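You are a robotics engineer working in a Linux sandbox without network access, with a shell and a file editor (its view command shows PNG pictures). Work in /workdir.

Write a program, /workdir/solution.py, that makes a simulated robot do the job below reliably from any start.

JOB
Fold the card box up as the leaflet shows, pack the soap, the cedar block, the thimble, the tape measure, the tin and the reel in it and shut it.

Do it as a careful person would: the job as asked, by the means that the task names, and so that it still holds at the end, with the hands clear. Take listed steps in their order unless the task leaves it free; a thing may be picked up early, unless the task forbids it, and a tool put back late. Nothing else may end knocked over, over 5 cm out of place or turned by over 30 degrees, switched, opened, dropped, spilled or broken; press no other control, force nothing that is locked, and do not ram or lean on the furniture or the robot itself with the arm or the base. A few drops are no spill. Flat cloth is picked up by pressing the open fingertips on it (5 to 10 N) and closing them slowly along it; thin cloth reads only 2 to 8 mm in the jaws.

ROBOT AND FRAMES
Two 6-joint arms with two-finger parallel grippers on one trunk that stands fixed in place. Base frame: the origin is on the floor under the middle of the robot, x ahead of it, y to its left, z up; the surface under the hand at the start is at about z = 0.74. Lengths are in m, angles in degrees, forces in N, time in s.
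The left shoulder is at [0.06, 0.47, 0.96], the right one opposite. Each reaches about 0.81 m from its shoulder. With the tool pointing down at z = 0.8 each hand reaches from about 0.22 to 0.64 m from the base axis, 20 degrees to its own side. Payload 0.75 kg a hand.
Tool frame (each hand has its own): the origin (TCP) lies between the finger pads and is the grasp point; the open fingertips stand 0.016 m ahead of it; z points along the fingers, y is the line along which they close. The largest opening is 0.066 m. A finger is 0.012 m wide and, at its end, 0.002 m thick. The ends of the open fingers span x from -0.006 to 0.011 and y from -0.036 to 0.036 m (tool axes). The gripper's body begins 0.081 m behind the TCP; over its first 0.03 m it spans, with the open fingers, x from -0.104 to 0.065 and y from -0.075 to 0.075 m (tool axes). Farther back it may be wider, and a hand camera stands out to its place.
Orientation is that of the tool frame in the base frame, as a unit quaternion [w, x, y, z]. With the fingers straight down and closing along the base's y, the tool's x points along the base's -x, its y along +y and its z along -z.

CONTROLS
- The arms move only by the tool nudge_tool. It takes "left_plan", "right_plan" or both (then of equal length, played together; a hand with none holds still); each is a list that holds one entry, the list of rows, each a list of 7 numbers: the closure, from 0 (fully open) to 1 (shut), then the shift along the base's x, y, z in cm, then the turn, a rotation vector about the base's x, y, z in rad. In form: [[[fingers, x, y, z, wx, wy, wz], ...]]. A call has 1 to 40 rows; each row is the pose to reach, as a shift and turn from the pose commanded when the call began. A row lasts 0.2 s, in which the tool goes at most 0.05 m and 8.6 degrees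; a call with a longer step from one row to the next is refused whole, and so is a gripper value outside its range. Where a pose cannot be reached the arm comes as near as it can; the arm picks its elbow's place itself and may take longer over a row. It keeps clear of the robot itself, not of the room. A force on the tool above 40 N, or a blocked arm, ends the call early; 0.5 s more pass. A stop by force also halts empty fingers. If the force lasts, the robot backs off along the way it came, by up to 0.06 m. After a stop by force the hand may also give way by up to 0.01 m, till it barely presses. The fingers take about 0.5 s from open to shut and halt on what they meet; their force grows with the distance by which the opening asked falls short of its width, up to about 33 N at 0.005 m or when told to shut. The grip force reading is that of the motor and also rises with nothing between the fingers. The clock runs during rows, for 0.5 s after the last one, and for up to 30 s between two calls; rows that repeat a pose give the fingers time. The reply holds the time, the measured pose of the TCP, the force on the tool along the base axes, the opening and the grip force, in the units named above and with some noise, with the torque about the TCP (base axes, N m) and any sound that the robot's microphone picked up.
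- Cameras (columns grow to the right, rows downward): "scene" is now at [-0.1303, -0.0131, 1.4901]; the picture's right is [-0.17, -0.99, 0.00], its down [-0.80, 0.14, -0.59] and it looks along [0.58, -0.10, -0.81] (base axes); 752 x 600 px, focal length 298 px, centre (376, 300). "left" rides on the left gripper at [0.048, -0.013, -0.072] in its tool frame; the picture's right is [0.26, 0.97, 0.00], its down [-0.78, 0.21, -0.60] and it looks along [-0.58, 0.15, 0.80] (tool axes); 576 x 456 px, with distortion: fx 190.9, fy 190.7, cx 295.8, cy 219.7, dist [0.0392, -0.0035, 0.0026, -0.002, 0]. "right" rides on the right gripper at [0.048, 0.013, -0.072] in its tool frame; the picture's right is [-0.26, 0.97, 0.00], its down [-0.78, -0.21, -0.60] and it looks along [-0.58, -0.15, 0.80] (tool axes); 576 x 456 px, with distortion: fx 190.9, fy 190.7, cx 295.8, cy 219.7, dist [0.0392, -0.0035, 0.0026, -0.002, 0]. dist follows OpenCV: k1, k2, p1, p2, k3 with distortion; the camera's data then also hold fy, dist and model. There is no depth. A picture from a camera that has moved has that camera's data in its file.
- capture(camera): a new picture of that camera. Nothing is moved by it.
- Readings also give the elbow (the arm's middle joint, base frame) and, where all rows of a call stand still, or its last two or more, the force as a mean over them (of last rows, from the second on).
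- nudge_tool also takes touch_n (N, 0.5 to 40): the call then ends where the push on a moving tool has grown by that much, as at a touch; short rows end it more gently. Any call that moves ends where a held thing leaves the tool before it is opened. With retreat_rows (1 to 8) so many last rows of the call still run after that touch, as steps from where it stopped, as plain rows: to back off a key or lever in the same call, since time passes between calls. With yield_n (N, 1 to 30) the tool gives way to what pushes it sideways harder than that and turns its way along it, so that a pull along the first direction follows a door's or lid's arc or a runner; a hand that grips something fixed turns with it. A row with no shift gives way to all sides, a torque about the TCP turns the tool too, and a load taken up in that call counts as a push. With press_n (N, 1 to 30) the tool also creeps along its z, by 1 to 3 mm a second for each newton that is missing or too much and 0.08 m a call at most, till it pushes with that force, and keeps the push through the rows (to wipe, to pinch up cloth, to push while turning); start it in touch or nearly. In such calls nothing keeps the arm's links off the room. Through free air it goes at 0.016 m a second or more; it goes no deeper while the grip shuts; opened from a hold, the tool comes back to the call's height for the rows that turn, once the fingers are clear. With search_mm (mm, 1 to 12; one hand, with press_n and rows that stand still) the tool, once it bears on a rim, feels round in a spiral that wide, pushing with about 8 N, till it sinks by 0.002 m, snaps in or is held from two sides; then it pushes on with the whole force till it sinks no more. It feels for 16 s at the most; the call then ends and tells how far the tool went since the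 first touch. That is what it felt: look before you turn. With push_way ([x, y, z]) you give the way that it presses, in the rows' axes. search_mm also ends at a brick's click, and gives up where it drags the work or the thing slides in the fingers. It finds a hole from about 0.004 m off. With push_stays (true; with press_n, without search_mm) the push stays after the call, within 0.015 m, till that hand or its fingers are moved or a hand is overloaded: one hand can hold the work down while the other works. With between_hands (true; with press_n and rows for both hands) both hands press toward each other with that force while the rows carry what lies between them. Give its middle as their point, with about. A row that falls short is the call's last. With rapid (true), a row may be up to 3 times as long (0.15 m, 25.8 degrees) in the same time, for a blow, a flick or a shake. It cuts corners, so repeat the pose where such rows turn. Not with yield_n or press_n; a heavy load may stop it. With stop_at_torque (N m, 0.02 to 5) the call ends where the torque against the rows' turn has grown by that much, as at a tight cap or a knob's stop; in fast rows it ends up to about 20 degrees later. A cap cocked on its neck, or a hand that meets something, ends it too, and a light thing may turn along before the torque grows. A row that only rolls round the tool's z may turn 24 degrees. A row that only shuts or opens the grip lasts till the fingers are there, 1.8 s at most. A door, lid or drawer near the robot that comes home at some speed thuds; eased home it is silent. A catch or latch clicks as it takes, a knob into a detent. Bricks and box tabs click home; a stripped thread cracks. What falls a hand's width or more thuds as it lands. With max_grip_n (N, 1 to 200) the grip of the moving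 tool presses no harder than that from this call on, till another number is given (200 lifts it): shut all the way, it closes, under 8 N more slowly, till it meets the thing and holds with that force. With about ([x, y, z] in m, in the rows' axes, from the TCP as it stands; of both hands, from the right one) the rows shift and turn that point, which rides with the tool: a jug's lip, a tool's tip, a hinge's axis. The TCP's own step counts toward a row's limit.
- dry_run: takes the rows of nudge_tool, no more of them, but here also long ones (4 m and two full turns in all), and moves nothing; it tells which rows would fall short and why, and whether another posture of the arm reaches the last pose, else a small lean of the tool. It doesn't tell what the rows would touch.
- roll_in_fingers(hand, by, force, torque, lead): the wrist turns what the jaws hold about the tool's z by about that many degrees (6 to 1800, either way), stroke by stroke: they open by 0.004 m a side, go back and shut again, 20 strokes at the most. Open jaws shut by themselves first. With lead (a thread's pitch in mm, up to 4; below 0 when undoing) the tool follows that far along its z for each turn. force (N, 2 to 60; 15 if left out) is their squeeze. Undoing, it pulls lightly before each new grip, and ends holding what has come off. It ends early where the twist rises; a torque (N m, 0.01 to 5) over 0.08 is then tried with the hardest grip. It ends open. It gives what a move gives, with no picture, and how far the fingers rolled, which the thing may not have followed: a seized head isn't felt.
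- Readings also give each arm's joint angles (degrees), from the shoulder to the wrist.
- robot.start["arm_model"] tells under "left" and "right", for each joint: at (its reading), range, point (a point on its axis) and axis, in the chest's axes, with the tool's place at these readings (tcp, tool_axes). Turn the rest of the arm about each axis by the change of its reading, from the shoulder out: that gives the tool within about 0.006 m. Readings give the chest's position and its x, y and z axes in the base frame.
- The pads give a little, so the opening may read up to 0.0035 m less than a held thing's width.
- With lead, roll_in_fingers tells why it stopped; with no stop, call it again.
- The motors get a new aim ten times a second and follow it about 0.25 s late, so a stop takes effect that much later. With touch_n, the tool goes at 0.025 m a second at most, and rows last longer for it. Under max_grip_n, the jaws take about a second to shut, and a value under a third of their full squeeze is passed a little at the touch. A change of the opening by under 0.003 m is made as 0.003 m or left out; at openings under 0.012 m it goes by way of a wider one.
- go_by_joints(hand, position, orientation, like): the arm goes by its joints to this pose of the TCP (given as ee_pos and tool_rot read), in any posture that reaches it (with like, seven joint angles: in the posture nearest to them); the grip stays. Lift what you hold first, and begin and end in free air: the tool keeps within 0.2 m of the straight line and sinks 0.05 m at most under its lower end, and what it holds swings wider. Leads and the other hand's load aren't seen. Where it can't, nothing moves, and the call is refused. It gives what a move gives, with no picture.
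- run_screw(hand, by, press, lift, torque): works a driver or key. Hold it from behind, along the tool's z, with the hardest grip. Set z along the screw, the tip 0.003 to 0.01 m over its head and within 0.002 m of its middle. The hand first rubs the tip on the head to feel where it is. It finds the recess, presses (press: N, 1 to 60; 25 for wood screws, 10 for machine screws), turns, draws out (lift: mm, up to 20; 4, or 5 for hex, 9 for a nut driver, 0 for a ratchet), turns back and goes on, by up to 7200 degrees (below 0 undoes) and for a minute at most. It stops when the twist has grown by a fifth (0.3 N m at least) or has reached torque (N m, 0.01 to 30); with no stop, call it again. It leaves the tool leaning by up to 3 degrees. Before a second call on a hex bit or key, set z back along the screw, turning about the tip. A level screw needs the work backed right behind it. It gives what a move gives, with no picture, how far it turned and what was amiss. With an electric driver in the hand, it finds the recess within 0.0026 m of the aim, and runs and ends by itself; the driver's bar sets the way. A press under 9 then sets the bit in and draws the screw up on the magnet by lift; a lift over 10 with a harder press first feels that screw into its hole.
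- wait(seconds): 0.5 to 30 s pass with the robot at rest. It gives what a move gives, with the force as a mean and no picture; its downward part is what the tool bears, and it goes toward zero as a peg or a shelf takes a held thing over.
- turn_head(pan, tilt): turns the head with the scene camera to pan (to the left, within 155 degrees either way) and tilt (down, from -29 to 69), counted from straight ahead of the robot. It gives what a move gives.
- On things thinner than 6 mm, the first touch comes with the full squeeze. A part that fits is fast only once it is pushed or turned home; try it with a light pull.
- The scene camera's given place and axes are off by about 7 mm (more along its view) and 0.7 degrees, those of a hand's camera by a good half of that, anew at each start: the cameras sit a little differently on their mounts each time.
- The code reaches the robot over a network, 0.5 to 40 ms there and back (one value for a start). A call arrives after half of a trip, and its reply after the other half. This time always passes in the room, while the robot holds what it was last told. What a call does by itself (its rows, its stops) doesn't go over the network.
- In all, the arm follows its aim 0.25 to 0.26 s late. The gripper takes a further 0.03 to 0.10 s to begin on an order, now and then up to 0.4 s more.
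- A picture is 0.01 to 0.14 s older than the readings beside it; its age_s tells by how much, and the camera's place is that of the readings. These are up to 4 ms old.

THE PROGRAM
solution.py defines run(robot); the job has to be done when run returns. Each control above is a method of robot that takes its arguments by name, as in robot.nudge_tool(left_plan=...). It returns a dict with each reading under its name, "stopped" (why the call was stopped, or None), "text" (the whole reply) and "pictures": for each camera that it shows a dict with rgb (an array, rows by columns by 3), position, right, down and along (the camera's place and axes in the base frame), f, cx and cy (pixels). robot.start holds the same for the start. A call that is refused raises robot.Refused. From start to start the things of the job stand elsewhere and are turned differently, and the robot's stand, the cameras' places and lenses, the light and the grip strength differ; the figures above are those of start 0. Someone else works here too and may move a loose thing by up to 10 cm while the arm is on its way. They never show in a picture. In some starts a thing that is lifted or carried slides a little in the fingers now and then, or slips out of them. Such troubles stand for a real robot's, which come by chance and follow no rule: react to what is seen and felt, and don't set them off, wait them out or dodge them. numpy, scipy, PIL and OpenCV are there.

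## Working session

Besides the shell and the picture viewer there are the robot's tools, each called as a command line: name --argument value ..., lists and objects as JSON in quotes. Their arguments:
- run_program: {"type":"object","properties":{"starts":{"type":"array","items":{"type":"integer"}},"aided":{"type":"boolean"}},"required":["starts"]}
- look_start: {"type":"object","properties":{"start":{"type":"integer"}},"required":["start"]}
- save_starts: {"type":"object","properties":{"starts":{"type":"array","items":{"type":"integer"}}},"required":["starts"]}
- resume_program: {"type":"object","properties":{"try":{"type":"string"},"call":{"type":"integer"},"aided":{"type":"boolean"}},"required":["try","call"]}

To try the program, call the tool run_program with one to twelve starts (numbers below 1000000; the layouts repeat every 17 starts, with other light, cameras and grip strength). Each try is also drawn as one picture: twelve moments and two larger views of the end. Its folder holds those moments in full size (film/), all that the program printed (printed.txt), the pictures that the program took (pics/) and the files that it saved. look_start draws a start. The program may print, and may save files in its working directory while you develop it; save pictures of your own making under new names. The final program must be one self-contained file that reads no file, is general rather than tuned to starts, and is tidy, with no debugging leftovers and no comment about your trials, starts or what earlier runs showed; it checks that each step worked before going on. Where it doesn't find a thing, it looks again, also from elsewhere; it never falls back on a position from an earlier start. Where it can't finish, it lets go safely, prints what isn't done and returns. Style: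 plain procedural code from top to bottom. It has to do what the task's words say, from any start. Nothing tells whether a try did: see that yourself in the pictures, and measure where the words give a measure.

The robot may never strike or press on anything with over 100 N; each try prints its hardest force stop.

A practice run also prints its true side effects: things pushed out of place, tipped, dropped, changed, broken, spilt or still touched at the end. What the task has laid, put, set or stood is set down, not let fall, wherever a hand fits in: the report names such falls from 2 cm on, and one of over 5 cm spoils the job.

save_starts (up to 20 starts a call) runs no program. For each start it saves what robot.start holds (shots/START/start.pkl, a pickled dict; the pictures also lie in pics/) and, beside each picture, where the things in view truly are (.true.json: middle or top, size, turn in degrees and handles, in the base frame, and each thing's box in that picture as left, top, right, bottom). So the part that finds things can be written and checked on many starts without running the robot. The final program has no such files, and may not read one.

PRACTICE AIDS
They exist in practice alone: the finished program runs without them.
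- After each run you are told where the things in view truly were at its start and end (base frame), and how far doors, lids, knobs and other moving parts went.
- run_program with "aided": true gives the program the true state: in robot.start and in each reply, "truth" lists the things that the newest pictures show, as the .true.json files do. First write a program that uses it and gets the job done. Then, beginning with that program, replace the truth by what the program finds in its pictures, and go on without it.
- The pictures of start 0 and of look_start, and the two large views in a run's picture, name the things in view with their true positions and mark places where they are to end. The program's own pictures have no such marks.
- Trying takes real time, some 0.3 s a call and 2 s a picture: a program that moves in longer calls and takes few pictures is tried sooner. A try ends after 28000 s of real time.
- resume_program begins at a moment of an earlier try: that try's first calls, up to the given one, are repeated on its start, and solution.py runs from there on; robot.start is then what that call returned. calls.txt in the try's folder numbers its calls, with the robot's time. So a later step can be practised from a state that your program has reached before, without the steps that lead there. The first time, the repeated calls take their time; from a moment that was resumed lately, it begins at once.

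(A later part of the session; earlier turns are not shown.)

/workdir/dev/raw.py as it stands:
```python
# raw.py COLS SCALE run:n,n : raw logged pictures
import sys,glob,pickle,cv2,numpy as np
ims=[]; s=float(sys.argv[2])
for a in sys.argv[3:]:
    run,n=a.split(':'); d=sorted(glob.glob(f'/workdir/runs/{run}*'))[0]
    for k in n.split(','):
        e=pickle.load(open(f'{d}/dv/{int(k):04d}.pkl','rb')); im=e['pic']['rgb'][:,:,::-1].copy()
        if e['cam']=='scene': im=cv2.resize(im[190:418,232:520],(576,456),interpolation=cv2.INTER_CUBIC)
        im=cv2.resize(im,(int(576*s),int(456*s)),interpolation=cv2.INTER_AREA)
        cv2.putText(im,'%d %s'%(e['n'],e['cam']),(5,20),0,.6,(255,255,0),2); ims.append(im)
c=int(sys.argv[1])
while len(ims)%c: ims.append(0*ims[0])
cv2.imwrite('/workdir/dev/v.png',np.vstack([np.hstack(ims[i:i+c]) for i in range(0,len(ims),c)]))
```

```bash
cd /workdir && cat src/2_sight.py
```

```text
# ---------------------------------------------------------------- the box's shape

CARD = .003
# panel: its parent, a point of its crease, the way in which it leaves the crease when flat
CREASES = {'front': ('floor', (0, -.0815), (0, -1)), 'top': ('front', (0, -.1295), (0, -1)),
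           'inner': ('top', (0, -.1365), (0, -1)), 'back': ('floor', (0, .0815), (0, 1)),
           'lid': ('back', (0, .1297), (0, 1)), 'flap': ('lid', (0, .2828), (0, 1))}
SHAPES = {name: [(-a, y0), (a, y0), (b, y1), (-b, y1)] for name, (a, y0, b, y1) in {
    'floor': (.0965, -.0815, .0965, .0815), 'front': (.0965, -.0815, .0965, -.1295),
    'top': (.0965, -.1295, .0935, -.1365), 'inner': (.0935, -.1365, .090, -.1845),
    'back': (.0965, .0815, .0965, .1297), 'lid': (.0917, .1297, .0917, .2828),
    'flap': (.086, .2828, .075, .322)}.items()}
ENDS = {'near': 1, 'far': -1}
for end, sign in ENDS.items():
    for part, parent, point, way, corners in (
            ('side', 'floor', (.0965, 0), (sign, 0), [(.0965, -.0785), (.145, -.0785), (.145, .0785), (.0965, .0785)]),
            ('front ear', end + ' side', (.12, -.0785), (0, -1),
             [(.0995, -.0785), (.0995, -.1365), (.130, -.1365), (.1415, -.120), (.143, -.0785)]),
            ('back ear', end + ' side', (.12, .0785), (0, 1),
             [(.0995, .0785), (.0995, .1325), (.131, .1325), (.142, .116), (.143, .0785)]),
            ('wing', 'lid', (.0917, .2), (sign, 0),
             [(.0917, .133), (.118, .153), (.1317, .178), (.1317, .258), (.0917, .275)])):
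        CREASES[f'{end} {part}'] = parent, (sign * point[0], point[1]), way
        SHAPES[f'{end} {part}'] = [(sign * x, y) for x, y in corners]
CORNERS = np.array([[(x, y, CARD / 2, 1) for x, y in (shape + shape[-1:])[:5]] for shape in SHAPES.values()])
SPACING = .006


def rim_points():
    """Points along all panel edges: panel number, flat place and outward direction."""
    found = []
    for number, corners in enumerate(CORNERS):
        for a, b in zip(corners, np.roll(corners, -1, 0)):
            count = int(np.linalg.norm(b - a) / SPACING)
            for t in (np.arange(count) + .5) / max(count, 1):
                out = unit([a[1] - b[1], b[0] - a[0], 0, 0])
                found.append((number, a + t * (b - a), out * np.sign(out @ (a - corners.mean(0)))))
    return [np.array(column) for column in zip(*found)]


def crease_twist(point, way):
    twist = np.zeros((4, 4))
    twist[2, :2], twist[:2, 2] = way, np.negative(way)
    twist[:3, 3] = -twist[:3, :3] @ [*point, CARD / 2]
    return twist


RIM_PANEL, RIM_POINT, RIM_OUT = rim_points()
TWISTS = {name: crease_twist(point, way) for name, (_, point, way) in CREASES.items()}


def box_frame(pose):
    """pose: x, y toward the front hand's side, and turn in degrees."""
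    (c, s), m = cs(pose[2]), SIDE[S['front']]
    return np.array([[-c, s, 0, pose[0]], [-m * s, -m * c, 0, m * pose[1]], [0, 0, 1, TABLE], [0, 0, 0, 1]])


def at(*point):
    """A point of the box frame in the base frame."""
    return box_frame(S['state']['pose'])[:3] @ [*point, 1]


def toward(vector):
    """A direction of the box frame in the base frame."""
    return box_frame(S['state']['pose'])[:3, :3] @ vector


def hinge(name, angle):
    c, s = cs(angle)
    return np.eye(4) + s * TWISTS[name] + (1 - c) * TWISTS[name] @ TWISTS[name]


def placements(state):
    """For each panel the matrix from flat coordinates to the base frame."""
    placed = {'floor': box_frame(state['pose'])}
    for name, (parent, _, _) in CREASES.items():
        placed[name] = placed[parent] @ hinge(name, state[name])
    return np.array([placed[name] for name in SHAPES])


def panel(name, angles):
    """Axes and origin of a panel's flat coordinates in the box frame, with some angles changed."""
    matrix = np.eye(4)
    while name != 'floor':
        matrix = hinge(name, angles.get(name, S['state'][name])) @ matrix
        name = CREASES[name][0]
    return matrix[:3, :3], matrix[:3, 3]


# ---------------------------------------------------------------- pictures

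CARD_TINT = np.array([.305, -.155])  # log red/green and log blue/green, beyond the table's


def table_tint(tints):
    """The camera's colour cast, from the pair of peaks that table and card make."""
    counts, reds, blues = np.histogram2d(*tints.reshape(-1, 2).T, 100, [[-.5, .5], [-.7, .3]])
    counts = cv2.GaussianBlur(counts, (0, 0), 1.5)
    pairs = counts * np.sqrt(np.roll(counts, -np.round(100 * CARD_TINT).astype(int), (0, 1)))
    i, j = np.unravel_index(pairs.argmax(), pairs.shape)
    return np.array([reds[i], blues[j]]) + .005


def take(name):
    """A picture in three channels: log brightness, warmth (table 0, card 1), greyness (table 0, grey 1)."""
    picture = call('capture', camera=name)['pictures'][name]
    red, green, blue = cv2.split(np.log(cv2.GaussianBlur(picture['rgb'].astype(np.float32), (0, 0), .8) + 4))
    tints = np.dstack([red - green, blue - green])
    if name not in S['tint']:
        S['tint'][name] = table_tint(tints[green > 4])
    mix = np.column_stack([CARD_TINT / (CARD_TINT @ CARD_TINT), [2.4, 4.7]])
    image = np.dstack([(red + green) / 2, (tints - S['tint'][name]) @ mix]).astype(np.float32)
    axes = Rotation.from_matrix(np.column_stack([picture[k] for k in ('right', 'down', 'along')])).as_matrix()
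    view = {'name': name, 'image': image, 'place': np.array(picture['position']), 'axes': axes,
            'focal': np.array([picture['f'], picture.get('fy', picture['f'])]),
            'centre': np.array([picture['cx'], picture['cy']]) - .5, 'dist': picture.get('dist', np.zeros(5))}
    if name in SIDE:
        tcp, tool = reading(name)
        place = S['mounts'].setdefault(name, tool.T @ (view['place'] - tcp))
        view.update(joints=joints(name), place=place, axes=tool.T @ axes)
    return view


def shifted(place, axes, error):
    return place + error[:3], rot(error[3:]) @ axes


def camera(view, state):
    name = view['name']
    place, axes = shifted(view['place'], view['axes'], state[name + ' mount'])
    if name not in SIDE:
        return place, axes
    tcp, tool = chain(name, view['joints'] + state[name])[:2]
    return tcp + tool @ place, tool @ axes


def project(view, points, place, axes):
    seen = (points - place) @ axes
    depth = np.maximum(seen[..., 2], .002)
    x, y = seen[..., 0] / depth, seen[..., 1] / depth
    k1, k2, p1, p2, _ = view['dist']
    r2 = np.minimum(x * x + y * y, 5)
    gain = 1 + k1 * r2 + k2 * r2 * r2
    bent = [x * gain + 2 * p1 * x * y + p2 * (r2 + 2 * x * x), y * gain + 2 * p2 * x * y + p1 * (r2 + 2 * y * y)]
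    return np.stack(bent, -1) * view['focal'] + view['centre']


def sample(image, pixels):
    """The image at these pixels; outside the picture it reads dark grey."""
    values = cv2.remap(image, pixels.reshape(len(pixels), -1, 2).astype(np.float32), None, cv2.INTER_LINEAR,
                       borderValue=(3, 0, 1))
    return values.reshape(pixels.shape[:-1] + image.shape[2:])


def is_card(values):
    return values[..., 1] > .6


def is_table(values):
    return (np.abs(values[..., 1]) < .4) & (np.abs(values[..., 2]) < .45)


def cast(placed, origin, rays):
    """The first panel that each ray meets (-1 for none) and the multiple of the ray at which it does."""
    corners = np.einsum('pij,pkj->kpi', placed[:, :3], CORNERS) - origin
    normals = np.cross(corners[1] - corners[0], corners[2] - corners[1])
    offsets = (normals * corners[0]).sum(1)[:, None]
    fences = np.cross(corners, np.roll(corners, -1, 0)) * np.sign(offsets)
    inside = (fences.astype(np.float32) @ rays.T.astype(np.float32)).min(0) >= -1e-9
    depths = np.where(inside, np.abs(offsets / (normals @ rays.T + 1e-15)), np.inf)
    return np.where(inside.any(0), depths.argmin(0), -1), depths.min(0)


def normals_in_picture(view, points, along, outward, eye):
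    """Pixels of edge points, the edges' outward normals there, and pixels to a metre along them."""
    pixels = project(view, points, *eye)
    tangent = project(view, points + 1e-4 * along, *eye) - pixels + 1e-9
    normal = unit(tangent[:, ::-1] * [1, -1])
    normal *= np.sign(((project(view, points + 1e-4 * outward, *eye) - pixels) * normal).sum(1, keepdims=True))
    return pixels, normal, 1e4 * np.linalg.norm(tangent, axis=1)


def visible_edges(view, state):
    """The rim points at which the picture should show an edge; free ones have no card behind them."""
    placed, eye = placements(state), camera(view, state)
    matrices = placed[RIM_PANEL, :3]
    points, outward = np.einsum('nij,nj->ni', matrices, RIM_POINT), np.einsum('nij,nj->ni', matrices, RIM_OUT)
    face, rays = matrices[:, :, 2], points - eye[0]
    distance, along = np.linalg.norm(rays, axis=1), np.cross(outward, face)
    lift = -CARD / 2 * np.sign((face * rays).sum(1) * (outward * rays).sum(1))[:, None]
    beyond = unit(np.cross(along, rays))
    beyond *= (np.sign((beyond * outward).sum(1)) * (.002 + 2 * distance / view['focal'][0]))[:, None]
    unhidden = cast(placed, eye[0], rays - .002 * outward)[1] > 1 - .004 / distance
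    behind, depth = cast(placed, eye[0], rays + beyond)
    bent = np.abs((placed[behind, :3, 2] * face).sum(1)) < .9
    pixels, normal, scale = normals_in_picture(view, points + lift * face, along, outward, eye)
    shown = np.all((pixels > 4) & (pixels < np.array(view['image'].shape[1::-1]) - 5), 1)
    keep = shown & unhidden & (depth > 1 - .012 / distance) & (bent | (depth > 1 + .02 / distance)) & (distance > .05)
    edges = {'panel': RIM_PANEL, 'flat': RIM_POINT + lift * [0, 0, 1, 0], 'pixel': pixels, 'normal': normal,
             'length': scale * SPACING, 'free': behind < 0, 'distance': distance}
    return {key: value[keep] for key, value in edges.items()}


def profiles(image, pixels, normals, reach):
    offsets = np.arange(-reach, reach + .1, .5)
    return offsets, sample(image, pixels[:, None] + offsets[:, None] * normals[:, None])


def edge_strength(view, edges, reach):
    """Along each edge's normal, how much the picture looks like that edge (0 to 1)."""
    offsets, values = profiles(view['image'], edges['pixel'], edges['normal'], reach + 3)
    slope = gaussian_filter1d(values, 1.6, axis=1, order=1)[:, 6:-6]
    inner, outer = values[:, :-12], values[:, 12:]
    backdrop = is_table(outer) | ((outer[..., 0] > 4.8) & ~is_card(outer))
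    free = np.clip(-slope[..., 1] / .1, 0, None) * (is_card(inner) & backdrop)
    folded = np.abs(slope[..., 0]) / .05 * (is_card(inner) & is_card(outer))
    strength = np.where(edges['free'][:, None], np.maximum(free, .4 * folded), folded)
    return offsets[6:-6], strength / (1 + strength)


def peak(offsets, strength):
    """Offset of the best response in each row, nearer ones preferred, and that response."""
    rows = np.arange(len(strength))
    best = np.clip((strength * (1 - .3 * np.abs(offsets) / offsets[-1])).argmax(1), 1, len(offsets) - 2)
    a, b, c = (strength[rows, best + k] for k in (-1, 0, 1))
    return offsets[best] + np.clip(.25 * (c - a) / np.maximum(2 * b - a - c, 1e-4), -.5, .5), b


def fit(misses, start, slack, softness):
    """Robust least squares for a vector that is expected within slack of zero."""
    x, base = start, misses(start)
    slopes = np.column_stack([(misses(start + .01 * d) - base) / .01 for d in np.diag(slack)])
    for _ in range(8):
        weight = .2 / (1 + ((base + slopes @ ((x - start) / slack)) / softness)**2)
        target = slopes @ (start / slack) - base
        x = slack * np.linalg.solve(slopes.T @ (weight[:, None] * slopes) + np.eye(len(x)), slopes.T @ (weight * target))
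    return x


def refine(views, slack, reaches=(6, 4, 3)):
    """Moves the parts of the state named in slack till the box's edges lie on those in the pictures."""
    prior = dict(S['state'])
    slacks = [np.atleast_1d(v) for v in slack.values()] + [np.repeat([.0006, .003], 3)] * len(views)
    splits = np.cumsum([len(v) for v in slacks])[:-1]

    def unpack(x):
        parts = np.split(x, splits)
        changed = {key: prior[key] + part.reshape(np.shape(prior[key])) for key, part in zip(slack, parts)}
        return {**prior, **changed}, parts[len(slack):]

    def misses(x):
        state, wobbles = unpack(x)
        placed, result = placements(state), [np.zeros(0)]
        for view, wobble, (number, flat, target, normal) in zip(views, wobbles, matches):
            points = np.einsum('nij,nj->ni', placed[number, :3], flat)
            result.append(((project(view, points, *shifted(*camera(view, state), wobble)) - target) * normal).sum(1))
        return np.concatenate(result)

    x = np.zeros(sum(map(len, slacks)))
    for reach in reaches:
        matches = []
        for view in views:
            edges = visible_edges(view, S['state'])
            if len(edges['free']):
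                offset, strength = peak(*edge_strength(view, edges, reach))
                good = (strength > .3) & (edges['free'] | (reach < 8))
                target = edges['pixel'] + offset[:, None] * edges['normal']
                trust = np.where(edges['free'], 1, .5) / np.hypot(.6, .0007 * view['focal'][0] / edges['distance'])
                edges = edges['panel'][good], edges['flat'][good], target[good], (edges['normal'] * trust[:, None])[good]
            else:
                edges = edges['panel'], edges['flat'], edges['pixel'], edges['normal']
            matches.append(edges)
        x = fit(misses, x, np.concatenate(slacks), max(1, reach / 4))
        S['state'] = unpack(x)[0]


def landmarks(view):
    """Rays to points around the box, with +1 where the picture shows card before the table and -1 for table."""
    eye = camera(view, S['state'])
    step = 3 if view['name'] == 'scene' else 5
    pixels = np.mgrid[2:view['image'].shape[1]:step, 2:view['image'].shape[0]:step].reshape(2, -1).T
    lens = np.vstack([np.column_stack([np.diag(view['focal']), view['centre']]), UP])
    flat = cv2.undistortPoints(pixels[:, None].astype(float), lens, np.array(view['dist'], float))[:, 0]
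    rays = np.column_stack([flat, np.ones(len(flat))]) @ eye[1].T
    ground = eye[0] + rays * ((TABLE - eye[0][2]) / np.minimum(rays[:, 2], -1e-3))[:, None]
    values = view['image'][pixels[:, 1], pixels[:, 0]]
    votes = (is_card(values) & (ground[:, 0] > S['edge'] + .01)).astype(float) - is_table(values)
    keep = (votes != 0) & (ground[:, 0] < .75) & (np.abs(ground[:, 1]) < .45)
    return eye[0], rays[keep], votes[keep] * step**2


def agreement(views, state):
    """How well the box in this state explains the pictures, in pixels of matched edge."""
    total = 0
    for view in views:
        if 'marks' not in view:
            view['marks'] = landmarks(view)
        origin, rays, votes = view['marks']
        total += votes[cast(placements(state), origin, rays)[0] >= 0].sum() / 8
        edges = visible_edges(view, state)
        if len(edges['free']):
            total += ((edge_strength(view, edges, 1.5)[1].max(1) - .25) * edges['length']).sum()
    return total


def search(views, changes, handicaps=0):
    """Makes that one of the changes to the state which explains the pictures best; returns its number."""
    best = np.argmax(np.array([agreement(views, {**S['state'], **change}) for change in changes]) - handicaps)
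    S['state'].update(changes[best])
    return best


def search_pose(views, sizes):
    """Shifts and turns the box, in steps of these sizes, as long as it explains the pictures better."""
    for size in sizes:
        steps = np.diag([size, size, 250 * size])
        for _ in range(6):
            if not search(views, [{'pose': S['state']['pose'] + step} for step in (NONE, *steps, *-steps)]):
                break


def matched(views):
    """The share of the box's outline before the table that lies where the state puts it."""
    hits = total = 0
    for view in views:
        edges = visible_edges(view, S['state'])
        if len(edges['free']):
            values = profiles(view['image'], edges['pixel'], edges['normal'], 2.5)[1]
            inner, outer = values[:, 0], values[:, -1]
            ground = edges['free'] & (is_table(inner) | is_table(outer))
            hits, total = hits + (ground & is_card(inner)).sum(), total + ground.sum()
    return (hits + 4) / (total + 5)


def finger_mount(views):
    """How a hand's camera really sits, from the edges of the open fingers in its pictures."""
    view, light = views[0], np.mean([np.exp(v['image'][..., 0] - 4) for v in views], 0)
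    lines = []
    for s in (1, -1):
        heel, toe = np.array([-.0015, s * OPEN / 2, .016]), np.array([.0082, s * OPEN / 2, .016])
        inner, outer = np.array([-.353, s * .0964, -1]), np.array([.2085, s * .42, -1])
        for a, b, count in ((heel + .0015 * X, toe - .0015 * X, 8), (heel + .002 * inner, heel + .05 * inner, 20),
                            (toe + s * .0025 * Y + .002 * outer, toe + s * .0025 * Y + .03 * outer, 14)):
            lines += [(p, unit(b - a), unit(p - [.003, s * .037, 0])) for p in np.linspace(a, b, count)]
    points, along, outward = map(np.array, zip(*lines))
    error = np.zeros(6)
    for reach in (30, 20, 12, 8, 5, 3, 3):
        pixels, normals, _ = normals_in_picture(view, points, along, outward, shifted(view['place'], view['axes'], error))
        offsets, values = profiles(light, pixels, normals, reach)
        offset, strength = peak(offsets, gaussian_filter1d(values, 1.6, axis=1, order=1))
        targets, trust = pixels + offset[:, None] * normals, 3 * normals * (strength > .02)[:, None]
        error = fit(lambda e: ((project(view, points, *shifted(view['place'], view['axes'], e)) - targets) * trust).sum(1),
                    error, np.repeat([.004, .005], 3), reach)
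    return error


def look(hands, creases=()):
    """Brings the box's pose and these creases up to date, with the scene camera and these hands' cameras."""
    views = [take(name) for name in ('scene', *hands)]
    expected = {name: S['state'][name] for name in CREASES if name in creases}
    rounds = [[{name: angle} for angle in range(-16, 130, 4)] for name in expected] * min(2, len(expected))
    if 'back' in expected and 'lid' in expected:
        rounds.insert(0, [{'back': back, 'lid': lid} for back in range(0, 90, 8) for lid in range(2, 100, 8)])
    for sizes in ((), (.012, .006), (.04, .02, .01, .005)):
        search_pose(views, sizes)
        guess = S['state']['pose']
        for changes in rounds:
            search(views, changes, [sum(1.5 * min(abs(change[name] - expected[name]), 60) for name in change) for change in changes])
        refine(views, {'pose': [.005, .005, 2], **dict.fromkeys(expected, 5)}, (8, 5, 3))
        share = matched(views)
        if share > .7 and np.linalg.norm((S['state']['pose'] - guess)[:2]) < .004:
            break
    if share < .45:
        raise RuntimeError('the box is not as expected')
    return share
```

```bash
cd /workdir && python3 dev/raw.py 3 1 090_start1:687,688,690,691,693,694,701,702,709 && ls runs/090_start1 runs/090_start1/dv | tr '\n' ' ' | tail -c 900
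```

```text
Traceback (most recent call last):
  File "/workdir/dev/raw.py", line 7, in <module>
    e=pickle.load(open(f'{d}/dv/{int(k):04d}.pkl','rb')); im=e['pic']['rgb'][:,:,::-1].copy()
                  ~~~~^^^^^^^^^^^^^^^^^^^^^^^^^^^^^^^^^
FileNotFoundError: [Errno 2] No such file or directory: '/workdir/runs/090_start1/dv/0687.pkl'
```

```bash
cd /workdir && ls runs/090_start1/dv | tail -42 | tr '\n' ' '; python3 dev/raw.py 3 1 090_start1:688,689,691,692,694,695,702,703,709
```

```text
0668.pkl 0669.pkl 0674.pkl 0675.pkl 0683.pkl 0684.pkl 0685.pkl 0688.pkl 0689.pkl 0691.pkl 0692.pkl 0694.pkl 0695.pkl 0702.pkl 0703.pkl 0708.pkl 0709.pkl 0712.pkl 0715.pkl 0716.pkl 0721.pkl 0722.pkl 0737.pkl 0738.pkl 0740.pkl 0743.pkl 0744.pkl 0749.pkl 0750.pkl 0758.pkl 0759.pkl 0760.pkl 0764.pkl 0765.pkl 0767.pkl 0768.pkl 0770.pkl 0771.pkl 0778.pkl 0779.pkl 0784.pkl 0785.pkl 
```

View /workdir/dev/v.png

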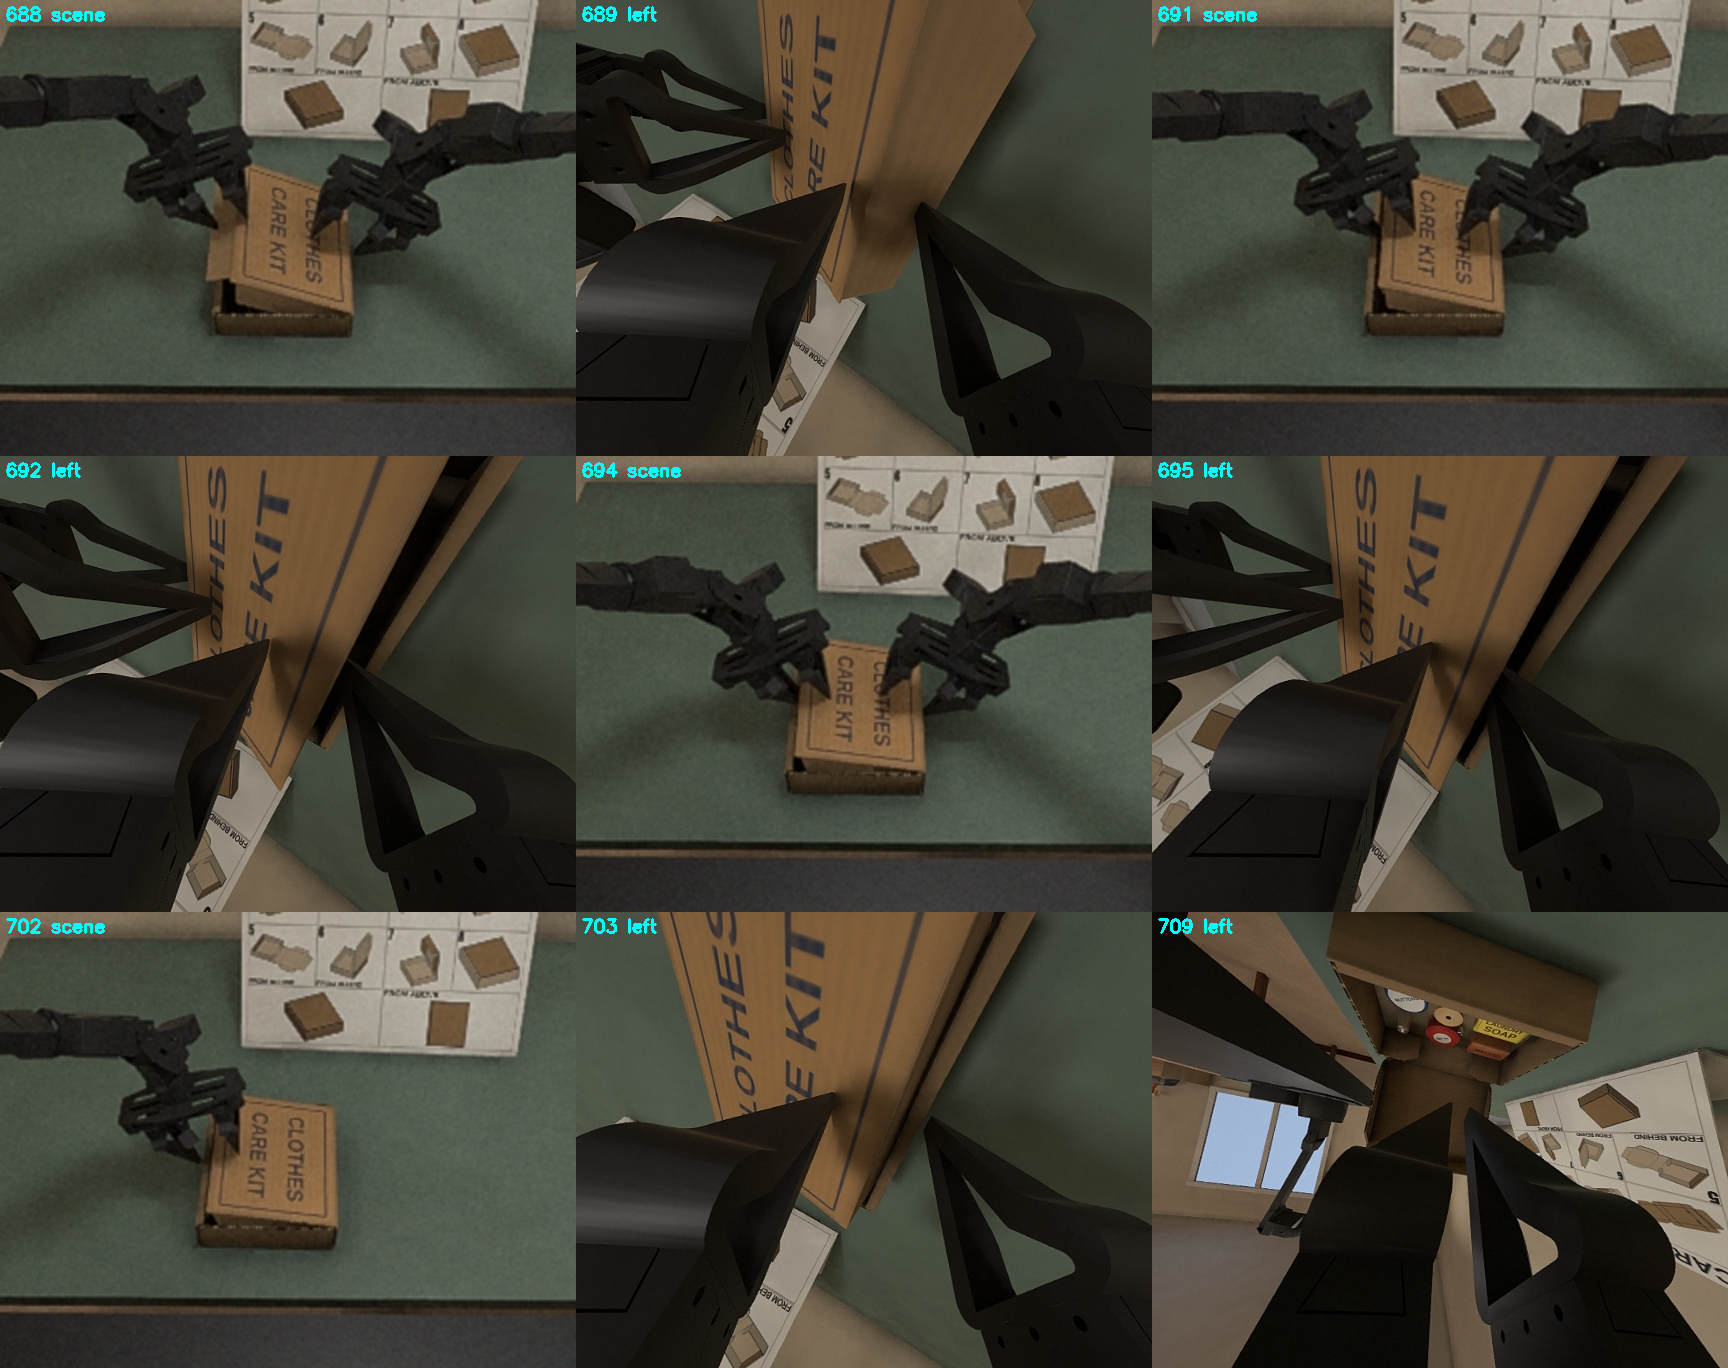

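```bash
cd /workdir && grep -n -A8 "^THINGS" src/3_table.py; for r in 080 081_start9 081_start13 081_start1 081_start6; do for d in runs/$r*; do echo == $d; grep -E "lowered|over|near top|backer|steered|entered|alone|held l|held r|down|lifted" $d/log.txt | cut -c1-200 | head -14; done; done; cat runs/090_start1/calls.txt | sed -n 690,705p | cut -c1-200
```

```text
4:THINGS = {
5-    'soap': (.058, .036, .020, False, lambda light, warm, grey, odd: (warm > .9) & (grey < -1.5)),
6-    'reel': (.030, .030, .024, True,
7-             lambda light, warm, grey, odd: (np.abs(odd) > 1).any(-1) & (warm < 1.45) & (grey < .3) & ((warm > .5) | (grey < -.7))),
8-    'tin': (.042, .042, .019, True, lambda light, warm, grey, odd: (warm < -.5) | ((light > .3) & (warm < .6) & (grey > .4))),
9-    'cedar block': (.056, .030, .018, False, lambda light, warm, grey, odd: (warm > 1.45) & (grey > -.1) & (grey < 1.1)),
10-    'tape measure': (.046, .046, .017, True, lambda light, warm, grey, odd: (warm > 1.6) & (grey > 1.3)),
11-    'thimble': (.019, .019, .023, True, lambda light, warm, grey, odd: (odd[..., 0] > .7) & (grey > -.3))}
12-SCENE_SLACK = [.015, .01, .02, .012, .012, .012]
== runs/080_start0
609 1002s    lowered top 79.5 back 90.5 lid 58.8 flap 60.2 box 0.4060 0.0030 l tip [  1.7 -83.4  48. ] err [-2.4  1.7  1.9] F [ 1. -1.  3.] w 0.0096 f 0.7
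616 1010s    over top 79.5 back 90.5 lid 59.4 flap 60.2 nW 97.7 fW 95.8 box 0.4060 0.0030 l tip [ -0.3 -69.7 143.8] err [-0.3 -0.2  0.1] F [ 2. -1.  0.] w 0.0455 f 0.2
619 1012s    near top 79.5 back 90.5 lid 62.0 flap 65.3 nW 97.7 box 0.4060 0.0030 l tip [ -0.1 -63.  114.9] err [-0.1  1.5  2.4] F [-0. -1.  2.] w 0.0455 f 0.2
622 1016s    steered top 79.5 back 84.6 lid 71.2 flap 94.0 nW 97.7 box 0.4070 0.0010 l tip [ -3.1 -46.4  88.2] err [-3.1  1.1  5.4] F [ 3. -5.  3.] w 0.0463 f 3.1
628 1021s    entered top 79.5 back 86.5 lid 83.7 flap 98.6 nW 97.5 box 0.4060 0.0010 l tip [ -0.6 -53.1  65.1] err [-0.6 -0.2 -0.4] F [ 1. -5.  2.] w 0.0268 f 4.0
631 1022s    alone top 79.5 back 86.5 lid 83.5 flap 91.5 nW 97.5 box 0.4050 0.0040 l tip [  0.1 -71.2  65.8] err [ 0.1 -0.2  1.5] F [ 2. -2.  1.] w 0.0523 f 0.0
639 1044s    down top 79.5 back 87.5 lid 94.3 flap 85.4 box 0.4050 0.0040 l tip [  1.6 -75.8  36.2] err [ 1.6 -1.9 -3.2] F [1. 0. 4.] w 0.0523 f 0.6
642 1046s    lifted top 79.5 back 87.5 lid 94.3 flap 85.4 box 0.4050 0.0040 l tip [  0.3 -79.6  62.4] err [ 0.3 -0.6 -2.1] F [-2.  1. -2.] w 0.0523 f 0.1
== runs/081_start9
791 1267s    lowered l tip [  0.7 -78.8  49. ] err [-2.   2.5  2.9] F [ 1. -2.  1.] w 0.01 f 0.7
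797 1275s    over l tip [ -1.  -66.8 149.3] err [-1.  -1.   0.1] F [-1. -0. -1.] w 0.0459 f 0.1
800 1278s    near top 80.0 back 90.5 lid 64.3 flap 63.9 nW 96.0 box 0.4450 0.0000 l tip [  0.1 -62.2 112.9] err [0.1 0.5 3.4] F [-1.  1.  2.] w 0.0459 f 0.1
803 1282s    steered top 80.0 back 83.9 lid 68.3 flap 93.3 nW 96.0 box 0.4490 0.0000 l tip [ -5.3 -45.1  97. ] err [-5.3  2.4 14.1] F [  5. -13.   9.] w 0.0447 f 24.8
806 1284s    entered top 80.0 back 85.9 lid 79.2 flap 65.7 nW 94.8 box 0.4510 -0.0020 l tip [ -8.8 -60.3  69.9] err [-8.8 -7.4  4.4] F [  2. -11.   7.] w 0.0541 f 10.5
807 1286s    alone l tip [ -5.2 -73.   68.9] err [-5.2 -2.   4.6] F [ 1. -4.  2.] w 0.0575 f 7.0
809 1304s    held l tip [ -4.3 -75.9  48. ] err [-4.3 -1.9  8.5] F [ 3. -4. 13.] w 0.0546 f 8.3
811 1308s    down l tip [ -4.4 -75.7  48. ] err [-4.4 -1.8  8.5] F [ 3. -6. 14.] w 0.0546 f 8.2
814 1310s    lifted back 88.5 lid 82.9 flap 44.8 nW 94.8 box 0.4470 -0.0010 l tip [  0.1 -80.1  63. ] err [ 0.1 -1.2 -1.5] F [-3.  2. -1.] w 0.0519 f 0.1
842 1349s    lowered l tip [ -9.1 -87.9  47.6] err [-7.5 -5.6  1.6] F [ 1. -7.  2.] w 0.0111 f 5.8
850 1361s    over l tip [  1.  -24.  200.4] err [1.  0.6 0.6] F [-1.  2.  1.] w 0.0459 f 0.1
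853 1367s    near top 83.6 back 72.0 lid 57.6 flap 57.1 nW 95.9 fW 102.9 box 0.4610 0.0070 l tip [  0.7 -58.1 108. ] err [0.7 1.3 2.5] F [-1.  1.  2.] w 0.0459 f 0.0
856 1370s    steered top 83.6 back 71.3 lid 57.7 flap 77.4 nW 95.9 fW 102.9 box 0.4620 0.0080 l tip [  1.2 -45.8  85.3] err [1.2 1.7 2.4] F [ 4. -6.  1.] w 0.0454 f 0.0
859 1372s    entered top 83.6 back 71.0 lid 58.0 flap 57.1 nW 95.9 box 0.4590 0.0120 l tip [  6.2 -47.9  65.4] err [ 6.2  5.  -0.1] F [ 2. -3.  0.] w 0.0294 f 0.1
== runs/081_start13
== runs/081_start1
== runs/081_start13
== runs/081_start6
690 1128.5 s nudge_tool
691 1128.6 s capture
692 1128.6 s capture
693 1130.7 s nudge_tool
694 1130.7 s capture
695 1130.8 s capture
696 1132.4 s nudge_tool
697 1134.7 s nudge_tool
698 1150.2 s wait
699 1151.9 s nudge_tool
700 1153.5 s go_by_joints
701 1155.9 s nudge_tool
702 1155.9 s capture
703 1155.9 s capture
704 1157.5 s nudge_tool
705 1158.7 s nudge_tool
```

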